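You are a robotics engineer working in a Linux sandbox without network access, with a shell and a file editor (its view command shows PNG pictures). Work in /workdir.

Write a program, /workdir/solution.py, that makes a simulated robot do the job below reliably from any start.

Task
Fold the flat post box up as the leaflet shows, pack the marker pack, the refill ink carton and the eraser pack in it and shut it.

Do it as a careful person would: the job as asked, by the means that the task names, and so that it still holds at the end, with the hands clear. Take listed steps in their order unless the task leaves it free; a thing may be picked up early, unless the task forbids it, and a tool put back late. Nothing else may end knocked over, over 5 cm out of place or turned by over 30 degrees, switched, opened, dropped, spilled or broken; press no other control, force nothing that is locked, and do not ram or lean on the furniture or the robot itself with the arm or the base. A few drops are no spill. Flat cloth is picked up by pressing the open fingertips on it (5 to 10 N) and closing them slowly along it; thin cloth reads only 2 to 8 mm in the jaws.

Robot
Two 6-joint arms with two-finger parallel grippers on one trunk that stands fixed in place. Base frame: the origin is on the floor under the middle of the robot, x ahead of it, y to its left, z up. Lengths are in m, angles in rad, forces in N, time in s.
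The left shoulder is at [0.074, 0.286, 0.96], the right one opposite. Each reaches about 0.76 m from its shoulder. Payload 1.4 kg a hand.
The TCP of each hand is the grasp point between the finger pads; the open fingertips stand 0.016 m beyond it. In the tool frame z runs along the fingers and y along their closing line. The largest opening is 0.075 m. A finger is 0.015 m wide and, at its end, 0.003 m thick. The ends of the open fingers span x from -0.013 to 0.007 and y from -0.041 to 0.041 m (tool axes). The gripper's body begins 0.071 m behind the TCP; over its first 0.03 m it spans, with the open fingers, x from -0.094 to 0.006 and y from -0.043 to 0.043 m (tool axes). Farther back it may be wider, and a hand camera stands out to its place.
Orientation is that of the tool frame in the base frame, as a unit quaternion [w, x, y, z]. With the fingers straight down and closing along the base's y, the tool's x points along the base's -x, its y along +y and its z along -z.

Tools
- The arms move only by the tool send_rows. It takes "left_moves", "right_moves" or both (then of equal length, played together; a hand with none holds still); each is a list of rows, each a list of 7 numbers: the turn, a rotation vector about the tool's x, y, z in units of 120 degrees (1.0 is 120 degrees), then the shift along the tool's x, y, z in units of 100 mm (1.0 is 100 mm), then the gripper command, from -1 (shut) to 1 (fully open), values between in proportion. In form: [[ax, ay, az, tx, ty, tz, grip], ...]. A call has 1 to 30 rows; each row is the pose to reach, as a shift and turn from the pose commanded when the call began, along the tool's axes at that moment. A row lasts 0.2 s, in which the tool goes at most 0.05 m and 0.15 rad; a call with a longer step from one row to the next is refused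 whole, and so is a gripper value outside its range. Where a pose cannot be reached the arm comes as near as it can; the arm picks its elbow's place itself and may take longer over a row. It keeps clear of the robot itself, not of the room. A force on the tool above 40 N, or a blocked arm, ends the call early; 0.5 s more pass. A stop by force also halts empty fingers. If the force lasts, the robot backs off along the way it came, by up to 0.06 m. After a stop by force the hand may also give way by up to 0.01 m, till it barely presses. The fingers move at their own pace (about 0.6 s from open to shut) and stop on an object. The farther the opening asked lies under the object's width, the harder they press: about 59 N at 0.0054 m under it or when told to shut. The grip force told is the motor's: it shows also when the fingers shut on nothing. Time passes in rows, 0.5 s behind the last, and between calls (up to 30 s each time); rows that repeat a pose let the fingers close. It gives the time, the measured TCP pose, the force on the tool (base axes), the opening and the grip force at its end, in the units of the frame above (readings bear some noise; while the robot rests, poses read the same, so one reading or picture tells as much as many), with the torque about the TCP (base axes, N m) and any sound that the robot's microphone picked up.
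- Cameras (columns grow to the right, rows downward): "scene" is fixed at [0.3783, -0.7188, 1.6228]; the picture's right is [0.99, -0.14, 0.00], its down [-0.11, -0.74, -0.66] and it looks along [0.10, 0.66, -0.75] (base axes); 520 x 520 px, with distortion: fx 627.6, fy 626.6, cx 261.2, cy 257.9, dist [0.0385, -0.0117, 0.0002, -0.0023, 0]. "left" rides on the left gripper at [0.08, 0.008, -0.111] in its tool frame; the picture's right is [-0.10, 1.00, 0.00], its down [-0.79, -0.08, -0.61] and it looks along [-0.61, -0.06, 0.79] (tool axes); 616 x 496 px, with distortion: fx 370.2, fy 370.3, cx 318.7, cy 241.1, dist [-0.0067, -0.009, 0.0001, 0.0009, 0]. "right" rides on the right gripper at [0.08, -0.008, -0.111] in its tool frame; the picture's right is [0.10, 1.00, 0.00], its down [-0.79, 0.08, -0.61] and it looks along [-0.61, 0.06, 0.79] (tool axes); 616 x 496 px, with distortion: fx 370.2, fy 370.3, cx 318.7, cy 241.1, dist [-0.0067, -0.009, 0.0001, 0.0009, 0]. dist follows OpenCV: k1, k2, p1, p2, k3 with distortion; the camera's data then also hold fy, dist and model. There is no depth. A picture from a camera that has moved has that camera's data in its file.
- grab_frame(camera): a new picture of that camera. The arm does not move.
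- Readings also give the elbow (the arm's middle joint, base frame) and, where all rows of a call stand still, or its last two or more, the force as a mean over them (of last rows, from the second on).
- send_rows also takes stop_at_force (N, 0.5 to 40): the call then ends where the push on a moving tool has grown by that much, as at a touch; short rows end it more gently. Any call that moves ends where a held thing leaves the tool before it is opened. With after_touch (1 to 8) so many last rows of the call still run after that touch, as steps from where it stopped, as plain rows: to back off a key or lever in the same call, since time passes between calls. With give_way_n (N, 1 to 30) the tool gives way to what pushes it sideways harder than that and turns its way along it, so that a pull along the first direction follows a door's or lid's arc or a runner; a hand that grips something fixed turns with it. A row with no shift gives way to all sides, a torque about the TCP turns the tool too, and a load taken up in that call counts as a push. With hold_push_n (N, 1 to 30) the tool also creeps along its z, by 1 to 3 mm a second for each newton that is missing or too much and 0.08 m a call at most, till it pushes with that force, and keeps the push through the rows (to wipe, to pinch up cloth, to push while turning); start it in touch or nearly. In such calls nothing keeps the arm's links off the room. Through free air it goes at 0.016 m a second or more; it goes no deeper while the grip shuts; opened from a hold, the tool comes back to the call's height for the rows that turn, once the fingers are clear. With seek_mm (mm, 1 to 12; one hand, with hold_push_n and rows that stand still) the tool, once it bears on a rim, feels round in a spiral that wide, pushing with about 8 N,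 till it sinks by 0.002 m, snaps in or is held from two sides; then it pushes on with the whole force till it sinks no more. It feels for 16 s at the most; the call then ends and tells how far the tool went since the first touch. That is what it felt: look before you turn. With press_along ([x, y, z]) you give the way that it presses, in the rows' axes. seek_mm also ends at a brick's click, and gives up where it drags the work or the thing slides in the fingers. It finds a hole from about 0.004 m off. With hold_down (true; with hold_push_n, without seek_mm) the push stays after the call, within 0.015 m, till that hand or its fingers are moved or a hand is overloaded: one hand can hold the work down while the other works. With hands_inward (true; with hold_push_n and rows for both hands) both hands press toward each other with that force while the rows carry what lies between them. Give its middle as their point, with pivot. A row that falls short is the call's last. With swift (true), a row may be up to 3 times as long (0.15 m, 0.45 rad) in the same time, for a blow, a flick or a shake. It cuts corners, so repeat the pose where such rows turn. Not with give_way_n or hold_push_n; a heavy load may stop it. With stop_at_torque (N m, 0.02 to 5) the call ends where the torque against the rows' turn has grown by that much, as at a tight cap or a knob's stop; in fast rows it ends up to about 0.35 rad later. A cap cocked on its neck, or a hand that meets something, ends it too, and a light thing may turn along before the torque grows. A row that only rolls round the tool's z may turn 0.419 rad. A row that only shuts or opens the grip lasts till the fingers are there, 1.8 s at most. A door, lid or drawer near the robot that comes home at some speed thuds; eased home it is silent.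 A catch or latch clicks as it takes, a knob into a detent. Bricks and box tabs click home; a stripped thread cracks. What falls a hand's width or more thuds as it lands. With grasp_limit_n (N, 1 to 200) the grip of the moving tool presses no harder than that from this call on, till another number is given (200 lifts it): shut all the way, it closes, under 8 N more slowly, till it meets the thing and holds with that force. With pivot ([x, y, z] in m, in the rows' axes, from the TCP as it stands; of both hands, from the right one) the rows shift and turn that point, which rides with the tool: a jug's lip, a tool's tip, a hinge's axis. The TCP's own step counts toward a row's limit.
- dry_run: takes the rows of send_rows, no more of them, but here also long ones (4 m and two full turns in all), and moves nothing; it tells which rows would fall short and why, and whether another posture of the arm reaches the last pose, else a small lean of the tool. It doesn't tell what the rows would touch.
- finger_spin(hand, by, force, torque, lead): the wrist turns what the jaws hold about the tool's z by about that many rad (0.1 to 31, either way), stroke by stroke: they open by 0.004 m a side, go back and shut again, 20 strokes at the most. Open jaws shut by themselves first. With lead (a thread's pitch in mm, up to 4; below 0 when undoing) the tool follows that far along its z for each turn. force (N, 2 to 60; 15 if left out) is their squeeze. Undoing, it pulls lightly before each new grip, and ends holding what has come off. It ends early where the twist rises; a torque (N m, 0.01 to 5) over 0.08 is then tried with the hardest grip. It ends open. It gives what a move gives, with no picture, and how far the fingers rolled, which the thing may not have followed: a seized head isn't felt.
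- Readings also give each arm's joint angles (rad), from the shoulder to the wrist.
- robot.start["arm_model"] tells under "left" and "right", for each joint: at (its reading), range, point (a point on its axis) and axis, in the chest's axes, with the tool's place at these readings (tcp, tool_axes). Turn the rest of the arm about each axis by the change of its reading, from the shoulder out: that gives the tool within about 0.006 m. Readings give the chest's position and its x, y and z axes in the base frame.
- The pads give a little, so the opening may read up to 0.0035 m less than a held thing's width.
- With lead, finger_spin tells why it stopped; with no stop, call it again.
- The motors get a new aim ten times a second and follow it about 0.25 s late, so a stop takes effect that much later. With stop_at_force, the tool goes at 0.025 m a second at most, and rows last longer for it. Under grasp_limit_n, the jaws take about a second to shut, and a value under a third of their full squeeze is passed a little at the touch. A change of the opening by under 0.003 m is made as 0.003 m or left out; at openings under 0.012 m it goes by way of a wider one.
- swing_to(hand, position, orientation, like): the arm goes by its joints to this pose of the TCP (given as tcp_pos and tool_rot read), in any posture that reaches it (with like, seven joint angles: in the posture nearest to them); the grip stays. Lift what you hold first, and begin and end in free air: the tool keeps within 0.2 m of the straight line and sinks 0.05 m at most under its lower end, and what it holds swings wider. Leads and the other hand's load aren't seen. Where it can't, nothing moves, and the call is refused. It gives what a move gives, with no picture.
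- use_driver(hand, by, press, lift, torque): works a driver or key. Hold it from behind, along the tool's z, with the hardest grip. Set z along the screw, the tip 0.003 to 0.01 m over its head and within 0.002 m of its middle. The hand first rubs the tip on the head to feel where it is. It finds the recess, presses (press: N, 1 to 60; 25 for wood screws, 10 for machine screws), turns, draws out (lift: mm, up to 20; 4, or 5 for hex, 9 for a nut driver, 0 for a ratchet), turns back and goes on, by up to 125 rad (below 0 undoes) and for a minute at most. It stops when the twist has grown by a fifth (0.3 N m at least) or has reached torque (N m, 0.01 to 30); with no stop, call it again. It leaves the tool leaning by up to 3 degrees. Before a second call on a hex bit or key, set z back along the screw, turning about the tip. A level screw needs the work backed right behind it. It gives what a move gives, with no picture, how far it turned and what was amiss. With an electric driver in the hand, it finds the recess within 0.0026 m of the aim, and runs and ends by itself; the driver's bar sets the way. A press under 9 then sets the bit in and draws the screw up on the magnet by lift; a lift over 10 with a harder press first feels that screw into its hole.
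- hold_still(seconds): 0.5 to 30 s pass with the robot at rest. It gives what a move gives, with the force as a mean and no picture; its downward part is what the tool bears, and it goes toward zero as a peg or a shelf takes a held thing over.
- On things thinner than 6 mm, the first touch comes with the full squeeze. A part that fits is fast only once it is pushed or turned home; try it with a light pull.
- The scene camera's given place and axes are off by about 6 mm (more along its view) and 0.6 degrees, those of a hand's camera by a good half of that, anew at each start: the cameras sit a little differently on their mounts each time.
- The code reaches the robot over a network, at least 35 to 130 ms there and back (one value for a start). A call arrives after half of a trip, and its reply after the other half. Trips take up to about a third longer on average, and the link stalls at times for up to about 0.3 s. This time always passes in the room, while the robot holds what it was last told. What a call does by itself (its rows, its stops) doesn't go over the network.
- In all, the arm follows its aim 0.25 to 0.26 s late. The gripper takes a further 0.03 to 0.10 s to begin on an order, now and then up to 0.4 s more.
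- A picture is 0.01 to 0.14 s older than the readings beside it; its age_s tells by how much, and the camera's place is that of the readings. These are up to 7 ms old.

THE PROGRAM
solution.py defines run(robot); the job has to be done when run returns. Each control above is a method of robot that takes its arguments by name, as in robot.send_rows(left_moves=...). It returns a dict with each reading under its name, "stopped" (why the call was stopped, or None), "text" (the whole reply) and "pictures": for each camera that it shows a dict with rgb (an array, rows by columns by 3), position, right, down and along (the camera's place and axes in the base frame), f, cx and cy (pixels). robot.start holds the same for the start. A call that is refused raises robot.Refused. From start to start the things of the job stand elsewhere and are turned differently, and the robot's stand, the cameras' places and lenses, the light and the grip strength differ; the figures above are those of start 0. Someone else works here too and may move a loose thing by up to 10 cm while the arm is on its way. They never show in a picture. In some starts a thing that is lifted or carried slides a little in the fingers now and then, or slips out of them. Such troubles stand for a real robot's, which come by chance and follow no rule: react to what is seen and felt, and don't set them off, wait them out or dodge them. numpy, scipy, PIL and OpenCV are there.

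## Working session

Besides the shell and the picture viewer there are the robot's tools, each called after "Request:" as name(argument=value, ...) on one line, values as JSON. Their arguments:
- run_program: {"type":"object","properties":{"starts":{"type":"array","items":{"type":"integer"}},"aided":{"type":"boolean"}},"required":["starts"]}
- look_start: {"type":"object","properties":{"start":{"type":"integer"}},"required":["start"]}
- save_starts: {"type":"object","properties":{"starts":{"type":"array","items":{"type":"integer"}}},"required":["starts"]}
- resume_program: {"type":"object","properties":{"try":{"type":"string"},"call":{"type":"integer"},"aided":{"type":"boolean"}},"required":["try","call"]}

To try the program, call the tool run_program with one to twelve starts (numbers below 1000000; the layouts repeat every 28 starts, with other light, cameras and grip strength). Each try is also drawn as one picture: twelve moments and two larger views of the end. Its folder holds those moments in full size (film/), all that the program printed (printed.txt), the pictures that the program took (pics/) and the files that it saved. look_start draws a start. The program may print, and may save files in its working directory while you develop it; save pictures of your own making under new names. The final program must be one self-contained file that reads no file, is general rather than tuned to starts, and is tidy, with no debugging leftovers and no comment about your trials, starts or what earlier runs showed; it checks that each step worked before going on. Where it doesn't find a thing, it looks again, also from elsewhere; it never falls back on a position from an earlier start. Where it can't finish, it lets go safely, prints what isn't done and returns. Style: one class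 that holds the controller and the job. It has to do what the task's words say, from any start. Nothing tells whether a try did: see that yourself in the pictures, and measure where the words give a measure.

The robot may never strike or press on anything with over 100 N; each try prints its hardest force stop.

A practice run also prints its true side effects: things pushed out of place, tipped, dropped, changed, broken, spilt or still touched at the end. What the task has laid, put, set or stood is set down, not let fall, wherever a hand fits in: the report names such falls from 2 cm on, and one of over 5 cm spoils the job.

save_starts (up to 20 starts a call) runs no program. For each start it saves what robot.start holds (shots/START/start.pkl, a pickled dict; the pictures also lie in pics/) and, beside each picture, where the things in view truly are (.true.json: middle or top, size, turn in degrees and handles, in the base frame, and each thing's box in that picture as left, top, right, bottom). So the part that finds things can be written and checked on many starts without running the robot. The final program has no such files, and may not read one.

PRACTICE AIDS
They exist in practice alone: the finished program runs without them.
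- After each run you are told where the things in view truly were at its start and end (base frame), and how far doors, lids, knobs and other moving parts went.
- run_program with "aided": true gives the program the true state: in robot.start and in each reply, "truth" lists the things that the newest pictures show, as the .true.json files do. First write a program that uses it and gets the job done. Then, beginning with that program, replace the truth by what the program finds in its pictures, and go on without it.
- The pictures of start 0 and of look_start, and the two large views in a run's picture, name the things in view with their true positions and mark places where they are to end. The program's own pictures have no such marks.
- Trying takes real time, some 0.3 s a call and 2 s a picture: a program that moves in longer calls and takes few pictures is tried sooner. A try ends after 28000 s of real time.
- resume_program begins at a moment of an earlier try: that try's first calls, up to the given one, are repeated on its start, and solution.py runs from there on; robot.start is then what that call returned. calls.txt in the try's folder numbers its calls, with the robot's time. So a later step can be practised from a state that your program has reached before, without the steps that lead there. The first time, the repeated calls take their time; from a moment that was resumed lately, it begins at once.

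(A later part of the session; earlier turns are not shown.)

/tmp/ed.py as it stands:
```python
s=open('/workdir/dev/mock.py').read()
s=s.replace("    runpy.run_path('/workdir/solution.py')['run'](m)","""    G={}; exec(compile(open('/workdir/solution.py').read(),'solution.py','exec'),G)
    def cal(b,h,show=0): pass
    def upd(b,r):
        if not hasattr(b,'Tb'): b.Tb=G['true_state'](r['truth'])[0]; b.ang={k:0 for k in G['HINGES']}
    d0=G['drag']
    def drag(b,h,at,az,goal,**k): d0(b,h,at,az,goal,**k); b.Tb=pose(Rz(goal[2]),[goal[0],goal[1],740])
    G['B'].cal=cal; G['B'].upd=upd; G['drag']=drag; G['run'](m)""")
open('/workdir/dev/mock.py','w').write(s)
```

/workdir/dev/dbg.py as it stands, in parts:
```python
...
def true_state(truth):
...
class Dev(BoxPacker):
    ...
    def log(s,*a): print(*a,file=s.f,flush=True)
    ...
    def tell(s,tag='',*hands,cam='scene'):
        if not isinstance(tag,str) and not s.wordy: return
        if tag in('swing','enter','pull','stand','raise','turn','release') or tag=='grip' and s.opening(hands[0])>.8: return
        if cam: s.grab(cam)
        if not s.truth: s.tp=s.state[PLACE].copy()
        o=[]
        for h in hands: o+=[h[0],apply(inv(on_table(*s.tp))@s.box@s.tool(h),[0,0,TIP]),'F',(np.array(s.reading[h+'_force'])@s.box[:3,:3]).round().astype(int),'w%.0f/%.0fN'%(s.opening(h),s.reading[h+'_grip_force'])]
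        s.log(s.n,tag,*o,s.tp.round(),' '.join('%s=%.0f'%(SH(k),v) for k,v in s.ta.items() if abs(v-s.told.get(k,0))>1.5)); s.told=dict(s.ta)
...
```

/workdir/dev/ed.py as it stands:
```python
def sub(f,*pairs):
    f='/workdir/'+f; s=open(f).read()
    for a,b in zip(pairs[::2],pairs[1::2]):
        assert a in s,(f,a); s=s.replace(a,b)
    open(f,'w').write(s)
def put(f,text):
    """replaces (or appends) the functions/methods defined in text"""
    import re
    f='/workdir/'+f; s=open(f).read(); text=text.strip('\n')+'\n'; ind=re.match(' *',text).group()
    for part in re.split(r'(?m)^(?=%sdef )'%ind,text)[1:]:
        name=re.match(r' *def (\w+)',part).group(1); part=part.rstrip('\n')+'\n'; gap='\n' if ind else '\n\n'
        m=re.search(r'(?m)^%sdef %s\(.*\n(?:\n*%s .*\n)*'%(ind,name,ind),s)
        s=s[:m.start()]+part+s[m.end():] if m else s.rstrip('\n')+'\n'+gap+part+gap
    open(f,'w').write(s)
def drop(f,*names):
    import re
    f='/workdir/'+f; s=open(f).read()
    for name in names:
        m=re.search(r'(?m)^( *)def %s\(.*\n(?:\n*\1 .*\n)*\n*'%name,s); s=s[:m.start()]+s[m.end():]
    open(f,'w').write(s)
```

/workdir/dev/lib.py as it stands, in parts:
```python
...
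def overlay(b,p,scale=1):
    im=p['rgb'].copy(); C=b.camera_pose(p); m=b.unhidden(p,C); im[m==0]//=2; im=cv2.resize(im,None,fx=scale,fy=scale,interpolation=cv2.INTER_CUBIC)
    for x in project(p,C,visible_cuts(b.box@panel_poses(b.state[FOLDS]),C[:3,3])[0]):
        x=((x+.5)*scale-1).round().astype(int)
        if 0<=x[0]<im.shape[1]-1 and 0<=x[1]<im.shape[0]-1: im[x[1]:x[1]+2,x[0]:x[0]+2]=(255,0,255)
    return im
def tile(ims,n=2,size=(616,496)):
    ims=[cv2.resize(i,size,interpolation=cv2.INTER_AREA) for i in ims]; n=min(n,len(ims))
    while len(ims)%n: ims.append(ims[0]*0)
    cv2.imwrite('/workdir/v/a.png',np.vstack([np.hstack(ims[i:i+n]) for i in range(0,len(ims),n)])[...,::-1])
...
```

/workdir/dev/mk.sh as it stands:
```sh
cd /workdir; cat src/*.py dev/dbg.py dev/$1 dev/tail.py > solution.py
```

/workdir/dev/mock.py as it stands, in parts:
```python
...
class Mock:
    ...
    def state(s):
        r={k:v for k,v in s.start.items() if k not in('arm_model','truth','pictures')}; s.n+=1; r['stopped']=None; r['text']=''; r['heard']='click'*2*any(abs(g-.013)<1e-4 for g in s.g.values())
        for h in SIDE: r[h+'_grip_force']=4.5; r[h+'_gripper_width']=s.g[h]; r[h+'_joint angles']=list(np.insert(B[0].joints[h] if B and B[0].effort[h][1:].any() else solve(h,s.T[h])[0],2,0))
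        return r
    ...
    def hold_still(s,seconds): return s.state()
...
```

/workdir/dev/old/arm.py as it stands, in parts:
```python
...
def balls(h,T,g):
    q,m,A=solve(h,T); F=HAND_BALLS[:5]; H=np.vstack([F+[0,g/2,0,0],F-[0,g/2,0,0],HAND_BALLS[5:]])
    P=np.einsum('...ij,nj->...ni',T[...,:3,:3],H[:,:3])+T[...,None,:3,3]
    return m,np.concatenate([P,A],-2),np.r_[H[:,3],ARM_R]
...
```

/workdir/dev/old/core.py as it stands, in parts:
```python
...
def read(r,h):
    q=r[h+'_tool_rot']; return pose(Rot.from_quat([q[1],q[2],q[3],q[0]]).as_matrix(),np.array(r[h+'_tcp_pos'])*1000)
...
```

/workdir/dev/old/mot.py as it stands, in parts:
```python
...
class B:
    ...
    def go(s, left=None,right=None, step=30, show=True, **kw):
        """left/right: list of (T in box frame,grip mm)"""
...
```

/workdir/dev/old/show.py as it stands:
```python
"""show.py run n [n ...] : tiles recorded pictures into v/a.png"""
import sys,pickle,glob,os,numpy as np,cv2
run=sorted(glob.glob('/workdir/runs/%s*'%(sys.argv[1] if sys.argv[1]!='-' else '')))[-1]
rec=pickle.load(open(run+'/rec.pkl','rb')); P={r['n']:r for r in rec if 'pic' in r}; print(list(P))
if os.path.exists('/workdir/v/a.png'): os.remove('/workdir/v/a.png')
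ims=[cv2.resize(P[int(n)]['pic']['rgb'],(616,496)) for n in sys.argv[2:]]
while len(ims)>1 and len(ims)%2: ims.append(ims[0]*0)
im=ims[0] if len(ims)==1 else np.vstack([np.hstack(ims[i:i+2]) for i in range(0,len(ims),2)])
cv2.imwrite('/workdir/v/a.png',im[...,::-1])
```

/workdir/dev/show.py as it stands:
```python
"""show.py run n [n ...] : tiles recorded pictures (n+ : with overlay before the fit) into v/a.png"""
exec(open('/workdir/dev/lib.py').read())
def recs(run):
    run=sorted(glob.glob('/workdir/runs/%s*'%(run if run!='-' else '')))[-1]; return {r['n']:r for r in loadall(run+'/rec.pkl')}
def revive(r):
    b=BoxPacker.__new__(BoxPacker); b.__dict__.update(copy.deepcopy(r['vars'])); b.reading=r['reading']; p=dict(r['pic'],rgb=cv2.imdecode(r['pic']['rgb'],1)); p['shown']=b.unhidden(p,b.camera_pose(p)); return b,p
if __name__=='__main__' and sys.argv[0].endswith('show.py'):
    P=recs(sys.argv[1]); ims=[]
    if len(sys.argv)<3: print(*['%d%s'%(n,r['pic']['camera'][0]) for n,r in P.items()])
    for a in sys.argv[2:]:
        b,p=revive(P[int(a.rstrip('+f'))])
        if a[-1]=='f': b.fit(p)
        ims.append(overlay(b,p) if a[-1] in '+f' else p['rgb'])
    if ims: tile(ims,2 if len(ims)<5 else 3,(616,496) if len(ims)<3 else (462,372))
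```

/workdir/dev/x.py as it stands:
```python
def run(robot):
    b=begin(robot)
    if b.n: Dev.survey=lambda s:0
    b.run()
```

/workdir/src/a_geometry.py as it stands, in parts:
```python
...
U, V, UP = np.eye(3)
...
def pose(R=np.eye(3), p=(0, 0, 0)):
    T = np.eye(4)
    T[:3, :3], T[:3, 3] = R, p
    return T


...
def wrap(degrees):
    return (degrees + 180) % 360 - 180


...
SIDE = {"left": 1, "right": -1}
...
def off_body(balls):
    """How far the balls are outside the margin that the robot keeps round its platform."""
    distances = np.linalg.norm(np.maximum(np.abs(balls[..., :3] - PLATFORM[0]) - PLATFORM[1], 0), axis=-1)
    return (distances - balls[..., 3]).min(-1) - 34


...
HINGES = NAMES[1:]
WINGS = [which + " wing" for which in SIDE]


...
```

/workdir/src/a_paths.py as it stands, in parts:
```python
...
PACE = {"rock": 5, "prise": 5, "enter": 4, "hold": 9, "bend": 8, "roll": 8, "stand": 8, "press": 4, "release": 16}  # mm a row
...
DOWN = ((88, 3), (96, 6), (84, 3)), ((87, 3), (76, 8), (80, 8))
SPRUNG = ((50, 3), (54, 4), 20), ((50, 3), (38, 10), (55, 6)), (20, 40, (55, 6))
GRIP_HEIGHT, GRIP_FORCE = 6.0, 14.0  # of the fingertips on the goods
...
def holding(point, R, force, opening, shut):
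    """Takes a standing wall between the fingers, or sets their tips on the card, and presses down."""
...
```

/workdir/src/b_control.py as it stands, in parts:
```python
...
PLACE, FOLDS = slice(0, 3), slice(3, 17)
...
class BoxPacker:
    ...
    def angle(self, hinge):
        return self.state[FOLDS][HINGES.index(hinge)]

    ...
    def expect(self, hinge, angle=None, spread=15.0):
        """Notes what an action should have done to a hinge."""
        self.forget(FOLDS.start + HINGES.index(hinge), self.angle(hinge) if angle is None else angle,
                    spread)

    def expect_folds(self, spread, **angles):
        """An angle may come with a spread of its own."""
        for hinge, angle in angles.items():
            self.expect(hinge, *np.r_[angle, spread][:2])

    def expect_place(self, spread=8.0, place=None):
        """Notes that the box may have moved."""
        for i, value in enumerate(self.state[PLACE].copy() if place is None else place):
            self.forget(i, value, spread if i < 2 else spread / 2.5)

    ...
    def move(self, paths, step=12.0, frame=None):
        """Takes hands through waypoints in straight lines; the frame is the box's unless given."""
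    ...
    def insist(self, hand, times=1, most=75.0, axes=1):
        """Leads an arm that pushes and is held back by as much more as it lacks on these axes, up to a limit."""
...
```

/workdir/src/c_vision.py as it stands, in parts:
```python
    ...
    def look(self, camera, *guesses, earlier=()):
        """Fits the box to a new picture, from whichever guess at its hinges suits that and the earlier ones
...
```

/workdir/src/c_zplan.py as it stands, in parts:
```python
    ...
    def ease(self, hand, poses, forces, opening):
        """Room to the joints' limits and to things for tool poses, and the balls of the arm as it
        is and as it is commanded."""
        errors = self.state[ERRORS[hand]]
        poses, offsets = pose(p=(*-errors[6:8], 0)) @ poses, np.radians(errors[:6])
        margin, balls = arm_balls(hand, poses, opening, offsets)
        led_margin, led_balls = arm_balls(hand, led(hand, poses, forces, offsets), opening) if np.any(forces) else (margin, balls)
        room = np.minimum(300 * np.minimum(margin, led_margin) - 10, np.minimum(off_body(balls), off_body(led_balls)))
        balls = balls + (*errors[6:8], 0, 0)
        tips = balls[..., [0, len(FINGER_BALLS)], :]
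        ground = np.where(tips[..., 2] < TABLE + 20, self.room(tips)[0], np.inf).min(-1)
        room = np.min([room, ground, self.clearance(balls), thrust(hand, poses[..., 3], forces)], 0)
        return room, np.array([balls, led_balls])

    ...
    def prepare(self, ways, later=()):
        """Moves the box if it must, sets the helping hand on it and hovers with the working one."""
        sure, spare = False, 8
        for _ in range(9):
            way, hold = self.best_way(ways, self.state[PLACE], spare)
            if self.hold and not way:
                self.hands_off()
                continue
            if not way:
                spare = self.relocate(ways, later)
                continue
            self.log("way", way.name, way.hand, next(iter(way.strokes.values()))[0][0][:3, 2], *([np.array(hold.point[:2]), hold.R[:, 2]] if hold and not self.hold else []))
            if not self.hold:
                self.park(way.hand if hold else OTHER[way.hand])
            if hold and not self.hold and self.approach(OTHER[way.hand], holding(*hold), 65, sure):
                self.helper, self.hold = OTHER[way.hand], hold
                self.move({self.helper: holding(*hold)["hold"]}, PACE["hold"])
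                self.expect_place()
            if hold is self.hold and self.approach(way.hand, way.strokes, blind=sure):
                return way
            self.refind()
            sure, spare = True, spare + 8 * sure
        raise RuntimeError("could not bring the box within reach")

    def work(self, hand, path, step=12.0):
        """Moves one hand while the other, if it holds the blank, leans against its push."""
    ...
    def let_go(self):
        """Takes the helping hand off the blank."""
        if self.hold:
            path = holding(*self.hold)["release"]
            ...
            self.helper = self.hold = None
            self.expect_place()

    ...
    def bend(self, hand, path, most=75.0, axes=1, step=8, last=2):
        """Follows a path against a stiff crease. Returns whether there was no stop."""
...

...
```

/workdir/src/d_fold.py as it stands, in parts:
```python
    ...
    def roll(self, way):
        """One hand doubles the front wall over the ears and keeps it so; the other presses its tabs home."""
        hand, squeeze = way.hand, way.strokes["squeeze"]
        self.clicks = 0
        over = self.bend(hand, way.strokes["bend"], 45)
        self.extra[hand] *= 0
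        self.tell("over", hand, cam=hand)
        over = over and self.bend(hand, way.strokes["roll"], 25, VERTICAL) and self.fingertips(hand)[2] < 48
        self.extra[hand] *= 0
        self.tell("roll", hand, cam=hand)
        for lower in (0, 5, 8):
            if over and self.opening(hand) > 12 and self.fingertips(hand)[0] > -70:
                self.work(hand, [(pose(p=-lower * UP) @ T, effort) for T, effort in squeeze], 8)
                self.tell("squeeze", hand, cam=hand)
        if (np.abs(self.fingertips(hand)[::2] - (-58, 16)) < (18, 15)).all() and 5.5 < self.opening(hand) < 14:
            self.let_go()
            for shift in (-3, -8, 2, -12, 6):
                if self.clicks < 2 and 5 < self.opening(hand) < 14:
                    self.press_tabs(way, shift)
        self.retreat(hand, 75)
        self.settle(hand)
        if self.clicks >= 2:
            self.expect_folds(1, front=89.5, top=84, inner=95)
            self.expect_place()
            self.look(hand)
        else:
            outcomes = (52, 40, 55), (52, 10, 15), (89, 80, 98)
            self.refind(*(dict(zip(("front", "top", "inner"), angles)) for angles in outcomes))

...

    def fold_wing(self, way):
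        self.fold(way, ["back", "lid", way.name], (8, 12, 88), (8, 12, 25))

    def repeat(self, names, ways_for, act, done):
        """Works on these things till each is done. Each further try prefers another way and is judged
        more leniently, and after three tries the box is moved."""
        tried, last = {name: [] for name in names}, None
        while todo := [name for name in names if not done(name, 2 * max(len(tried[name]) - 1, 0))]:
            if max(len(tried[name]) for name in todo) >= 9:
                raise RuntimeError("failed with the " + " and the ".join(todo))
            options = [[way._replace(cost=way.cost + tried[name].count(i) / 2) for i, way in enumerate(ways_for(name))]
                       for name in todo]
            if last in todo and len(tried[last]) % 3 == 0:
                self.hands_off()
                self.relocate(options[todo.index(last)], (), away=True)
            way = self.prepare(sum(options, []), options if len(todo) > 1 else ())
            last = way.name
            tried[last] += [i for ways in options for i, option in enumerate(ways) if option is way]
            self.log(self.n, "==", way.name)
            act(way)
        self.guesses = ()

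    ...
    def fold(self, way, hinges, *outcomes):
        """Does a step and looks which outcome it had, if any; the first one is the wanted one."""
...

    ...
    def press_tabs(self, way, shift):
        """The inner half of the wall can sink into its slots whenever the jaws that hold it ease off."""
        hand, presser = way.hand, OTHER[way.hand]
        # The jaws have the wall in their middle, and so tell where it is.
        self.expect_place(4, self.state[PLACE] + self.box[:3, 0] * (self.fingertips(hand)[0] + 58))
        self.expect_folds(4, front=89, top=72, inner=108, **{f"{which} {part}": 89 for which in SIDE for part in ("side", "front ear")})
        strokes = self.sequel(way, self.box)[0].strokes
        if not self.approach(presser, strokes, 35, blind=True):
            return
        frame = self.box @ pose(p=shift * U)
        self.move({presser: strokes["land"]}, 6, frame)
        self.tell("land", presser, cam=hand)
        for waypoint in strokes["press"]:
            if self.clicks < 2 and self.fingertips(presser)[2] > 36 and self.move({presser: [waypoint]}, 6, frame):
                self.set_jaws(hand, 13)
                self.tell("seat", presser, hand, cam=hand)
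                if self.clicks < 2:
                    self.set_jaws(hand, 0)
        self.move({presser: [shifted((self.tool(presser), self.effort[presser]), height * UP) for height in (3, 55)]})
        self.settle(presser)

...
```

```bash
cd /workdir && cat > /tmp/mk_hover.py <<'E'
exec(open('/workdir/dev/show.py').read().split("if __name__")[0])
import re
C=[]
for d in sorted(glob.glob('/workdir/runs/104*'))+sorted(glob.glob('/workdir/runs/099*')):
    L=open(d+'/log.txt').read(); m=re.search(r'(\d+) == shut',L)
    if not m: continue
    f=open(d+'/rec.pkl','rb'); R=[]
    while 1:
        r=pickle.load(f)
        if r['n']>int(m[1]): break
        R=R[-1:]+[r]
    C.append((d[-11:],R))
pickle.dump(C,open('/tmp/hover.pkl','wb'))
E
python3 /tmp/mk_hover.py; cat > /tmp/t.py <<'E'
exec(open('/workdir/dev/show.py').read().split("if __name__")[0])
ims=[]
for run,R in pickle.load(open('/tmp/hover.pkl','rb')):
    o=[]
    for r in R:
      for fix in (0,1):
        b,p=revive(r); b.grab=lambda c:p; tp,ta=true_state(r['truth']); tp=r['vars']['tp'] if tp is None else tp
        if fix:
            b.expect_folds(.4,**{f'{w} {k}':90 for w in SIDE for k in('side','front ear')},front=90)
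            for w in WINGS: b.expect(w,min(b.angle(w),95),1)
        e0=b.state[PLACE]-tp; m=b.look(p['camera']); e=b.state[PLACE]-tp; e[2]=wrap(e[2]); o+=['%.2f'%m,e.round().astype(int)]
      o+=['|']
    print(run,e0.round()[:2],*o); ims.append(overlay(b,p))
tile(ims,4,(370,298))
E
python3 /tmp/t.py
```

```text
104_start19 [-6. -0.] 0.42 [-6  0  0] 0.63 [-6 -1  0] | 0.46 [-12   6  -1] 0.48 [-6  0  0] |
104_start23 [-0. -6.] 0.73 [ 0 -6  0] 0.73 [ 0 -6  0] | 0.61 [ 0 -7  1] 0.61 [ 0 -7  1] |
104_start25 [-4. -4.] 0.70 [-4 -4  0] 0.71 [-4 -4  0] | 0.62 [-3 -1  0] 0.61 [-2 -1  0] |
104_start26 [14. -8.] 0.70 [14 -8  0] 0.70 [13 -9  0] | 0.62 [12 -9  0] 0.62 [12 -9  0] |
104_start27 [ 1. -6.] 0.79 [ 1 -6  0] 0.79 [ 1 -6  0] | 0.62 [ 1 -7  0] 0.62 [ 1 -7  1] |
099_start14 [ 8. -4.] 0.68 [ 8 -4  0] 0.73 [ 8 -4  0] | 0.60 [ 7 -5  0] 0.61 [ 7 -5  0] |
099_start16 [-10.   2.] 0.71 [-10   2   1] 0.75 [-10   2   1] | 0.59 [-8  3  1] 0.59 [-8  3  1] |
099_start17 [-1. -2.] 0.74 [-1 -2  0] 0.74 [-1 -2  0] | 0.51 [-3  3  0] 0.65 [-4  2  0] |
099_start18 [-5. -3.] 0.83 [-5 -2  0] 0.83 [-5 -2  0] | 0.49 [-8 -1 -1] 0.51 [-10   0  -1] |
099_start19 [-3. -1.] 0.71 [-3 -1  0] 0.71 [-3 -1  0] | 0.58 [-3 -1  0] 0.59 [-3 -1  0] |
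099_start20 [-2. -5.] 0.60 [-2 -5  0] 0.71 [-2 -5  0] | 0.47 [ -2 -11   1] 0.54 [-3 -8  0] |
```

View /workdir/v/a.png

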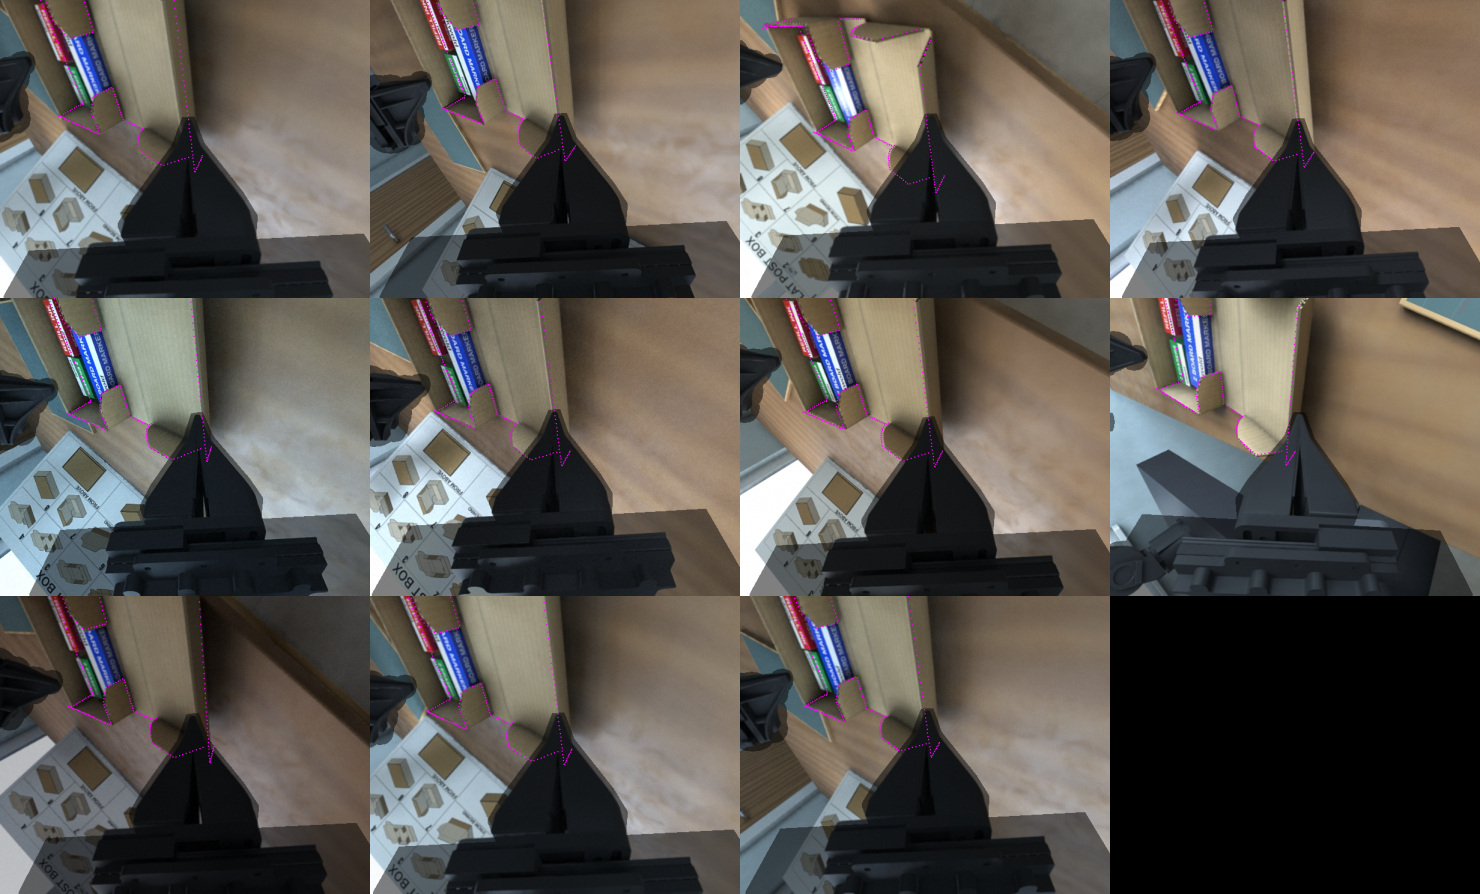

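```bash
cd /workdir && cat > /tmp/e.py <<'E'
exec(open('/workdir/dev/ed.py').read())
sub('src/a_geometry.py',"return (distances - balls[..., 3]).min(-1) - 34","return (distances - balls[..., 3]).min(-1) - 46")
sub('src/a_paths.py',"SPRUNG = ((50, 3), (54, 4), 20), ((50, 3), (38, 10), (55, 6)), (20, 40, (55, 6))",
 "SPRUNG = ((50, 3), (54, 4), 20), *(((49, 2), (lid, 4), (55, 6)) for lid in (32, 44, 20)), (20, 40, (55, 6))",
 "WINGS_X","") if 0 else None
sub('src/a_paths.py',"SPRUNG = ((50, 3), (54, 4), 20), ((50, 3), (38, 10), (55, 6)), (20, 40, (55, 6))",
 "SPRUNG = ((50, 3), (54, 4), 20), *(((49, 2), (lid, 4), (55, 6)) for lid in (42, 30, 18)), (20, 40, (55, 6))")
sub('src/a_geometry.py','WINGS = [which + " wing" for which in SIDE]','WINGS = [which + " wing" for which in SIDE]\nLOCKED = ["front", *(f"{which} {part}" for which in SIDE for part in ("side", "front ear"))]  # square once the tabs are home')
sub('src/d_fold.py',"self.expect_folds(1, front=89.5, top=84, inner=95)","self.expect_folds(0.4, top=(83, 1), inner=(97, 1), **dict.fromkeys(LOCKED, 90))",
 'self.expect_folds(4, front=89, top=72, inner=108, **{f"{which} {part}": 89 for which in SIDE for part in ("side", "front ear")})','self.expect_folds(4, top=72, inner=108, **dict.fromkeys(LOCKED, 89))')
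put('src/d_fold.py','''
    def fold_wing(self, way):
        self.fold(way, ["back", "lid", way.name], (8, 12, 88), (8, 12, 25))
        if self.angle(way.name) > 96:  # no crease stays bent that far
            self.expect(way.name, 94, 1.5)

    def bring_lid_over(self, hand, strokes):
        """The holding hand watches how far the lid has come, as a steep one pushes the box away once that is let go."""
        self.work(hand, strokes["enter"] + strokes["raise"], 8)
        self.bend(hand, strokes["bend"], 30)
        self.reading = self.robot.hold_still(seconds=6)
        self.tell("half", hand, self.helper)
        self.extra[hand] *= 0
        through = self.work(hand, strokes["slide"], 6) and self.insist(hand, 1, 14)
        self.tell("slide", hand)
        self.expect_folds(2, back=90, flap=(self.angle("flap"), 3))
        if through and self.look(self.helper, {"lid": (52, 4)}, {"lid": (38, 8)}) > 0.5 and self.angle("lid") < 49:
            T, effort = strokes["slide"][-1]
            through = self.work(hand, [(pose(p=min(54 - self.angle("lid"), 16) * (0.1 * UP - U)) @ T, effort)], 6)
        return through
''')
sub('src/c_zplan.py','''                self.move({self.helper: holding(*hold)["hold"]}, PACE["hold"])
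                self.expect_place()
''','''                if not self.move({self.helper: holding(*hold)["hold"]}, PACE["hold"]):
                    self.let_go()
                    spare += 12
                    continue
                self.expect_place()
''')
E
python3 /tmp/e.py; cat dev/mockall.sh; sed -n 1,60p dev/mock.py; sh dev/mk.sh x.py; time sh dev/mockall.sh 23 26 14 7 2>&1 | tail -30
```

```text
cd /workdir; export OMP_NUM_THREADS=1 OPENBLAS_NUM_THREADS=1
echo ${@:-$(seq 0 27)} | tr ' ' '\n' | xargs -P2 -I{} sh -c 'python dev/mock.py {} > /tmp/mock/{}.out 2>&1'
for n in ${@:-$(seq 0 27)}; do echo -n "$n: c$(grep -c carry /tmp/mock/$n/log.txt) $(grep -E 'Stopped|CRASH|Error' /tmp/mock/$n.out | cut -c1-250 | sed 's/Not done.*//') $(grep -c 'at limit' /tmp/mock/$n.out | sed 's/^0$//')| "; done
"""mock.py start | mock.py run call : kinematic stand-in; catches crashes, long rows and reach problems offline"""
import sys,os,json,pickle,glob
exec(compile(open('/workdir/solution.py').read(),'solution.py','exec'))
B=[]; _begin=begin
def begin(r): B.append(_begin(r)); return B[0]
class Mock:
    class Refused(Exception): pass
    def __init__(s,n):
        s.start=pickle.load(open(f'/workdir/shots/{n%28}/start.pkl','rb')); s.start['truth']=list({t['name']:t for c in ERRORS for t in json.load(open(f'/workdir/shots/{n%28}/pics/000_{c}.true.json'))['things']}.values())
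        s.T={h:forward(h,np.delete(s.start[h+'_joint angles'],2))[0] for h in SIDE}; s.g={h:.075 for h in SIDE}; s.n=0; s.rows=0
    def state(s):
        r={k:v for k,v in s.start.items() if k not in('arm_model','truth','pictures')}; s.n+=1; r['stopped']=None; r['text']=''; r['heard']='click'*2*any(abs(g-.013)<1e-4 for g in s.g.values())
        for h in SIDE: r[h+'_grip_force']=4.5; r[h+'_gripper_width']=s.g[h]; r[h+'_joint angles']=list(np.insert(B[0].joints[h] if B and B[0].effort[h][1:].any() else solve(h,s.T[h])[0],2,0))
        return r
    def send_rows(s,**k):
        s.lim=k.get('grasp_limit_n',getattr(s,'lim',200))
        for h in SIDE:
            T0=s.T[h]; bad=None
            for row in k.get(h+'_moves',[]):
                T=T0@pose(rot(row[:3],120),np.array(row[3:6])*100); D=inv(s.T[h])@T
                if np.linalg.norm(D[:3,3])>50 or np.linalg.norm(turn_of(D))>8.59: raise s.Refused('long row')
                if solve(h,T)[1]<0.01: bad=solve(h,T)[0].round(2).tolist()
                s.T[h]=T; s.g[h]=max((row[6]+1)*.0375,.008)
            if bad: print('call',s.n+1,h,'at limit',bad)
        s.rows+=max(len(k.get(h+'_moves',[])) for h in SIDE)
        g=gap(*[arm_balls(h,s.T[h],s.g[h]*1000)[1] for h in SIDE])
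        if g<15: print('call',s.n+1,'arms gap',round(g))
        return s.state()
    def hold_still(s,seconds): return s.state()
def mock_survey(b):
    p=dict(b.reading['pictures']['scene'],camera='scene'); P=[dict(p,shown=b.unhidden(p,b.camera_pose(p)))]; H=[dict(b.reading['pictures'][h],camera=h,joints=b.read_joints(h),opening=75) for h in SIDE]
    b.expect_place(1,b.tp); b.map_table(*b.top_view(P+[dict(p,shown=b.unhidden(p,b.camera_pose(p))) for p in H]),b.top_view(P)[1])
    m=[t for t in b.truth if t['name'] in('marker pack','eraser pack')]; c=np.array([t['centre'][:2] for t in m])*1000; d=c[1]-c[0]
    if np.hypot(*b.tray[:2]-c.mean(0))>40:
        b.tray=np.r_[c.mean(0),np.degrees(np.arctan2(d[1],d[0]))]; t=distance_from(stamp([rectangle(*TRAY)],b.tray)>0); tall=distance_from((b.ground[...,2]==0)&(t>60)); b.ground[...,1:]=np.dstack([np.min([t,tall,MAP[...,0]-130],0),tall]); b.log('mock tray')
def mock_spot(b,k,p):
    if b.angle('lid')>40: return False
    t=[t for t in b.truth if t['name']==k][0]; b.goods[k]=np.r_[np.array(t['centre'][:2])*1000,t['yaw']]; return True
Dev.survey=mock_survey; Dev.spot=mock_spot; Dev.holds=Dev.inside=lambda *a:True
def mock_look(b,camera,*g,**k):
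    if g: b.expect_folds(0,**g[0])
    b.doubt[:17]=0; b.doubt[:,:17]=0
    for h in HINGES:
        if b.angle(h)==25: b.expect(h,35,0)
    return True
Dev.look=mock_look; Dev.grab=lambda *a:None; Dev.tell=lambda *a,**k:None; Dev.mark=lambda s:pickle.dumps({k:v for k,v in s.vars().items() if k!='ground'}); Dev.calibrate=lambda *a:None
if __name__=='__main__':
    d='/tmp/mock/'+sys.argv[1]; os.makedirs(d,exist_ok=True); os.chdir(d)
    if len(sys.argv)>2:
        f=glob.glob('/workdir/runs/%s*/state.pkl'%sys.argv[1])[0]; m=Mock(int(f.split('start')[1].split('/')[0])); S=[x for x in loadall(f) if x['vars']['n']<=int(sys.argv[2])][-1]
        m.T={h:forward(h,S['q'][h])[0] for h in SIDE}; m.start=dict(m.state(),time=S['time'],truth=m.start['truth']); m.n=S['vars']['n']
    else: m=Mock(int(sys.argv[1]))
    run(m); pickle.dump(B[0].vars(),open('end.pkl','wb')); builtins.print(open('log.txt').read()[-1500:],'mock ok',m.n,'calls',m.rows/5,'s')
23: c9  | 26: c15  | 14: c0 Stopped: found no place where the arms reach the left side.  | 7: c16  | 
real	2m24.261s
user	3m31.827s
sys	0m9.005s
```

```bash
cd /workdir && cat > /tmp/e.py <<'E'
exec(open('/workdir/dev/ed.py').read())
sub('src/a_geometry.py',".min(-1) - 46",".min(-1) - 34")
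sub('src/c_zplan.py',"np.minimum(off_body(balls), off_body(led_balls)))","0.45 * np.minimum(off_body(balls), off_body(led_balls)))")
E
python3 /tmp/e.py; sh dev/mk.sh x.py; time sh dev/mockall.sh 14 26 17 21 24 7 2>&1 | tail -30; grep carry /tmp/mock/14/log.txt | head -5
```

```text
14: c17  | 26: c16  | 17: c14  | 21: c11  | 24: c12  | 7: c15  | carry to [362. 241.  31.] left 0 0 
carry to [337. 266.  91.] left 16 6 
carry to [ 387.  416. -101.] left 16 0 
carry to [387. 466. -89.] left 16 18 [ 387.  241. -137.]
carry to [ 387.  241. -137.] left 16 19 
real	3m54.044s
user	6m34.479s
sys	0m16.372s
```

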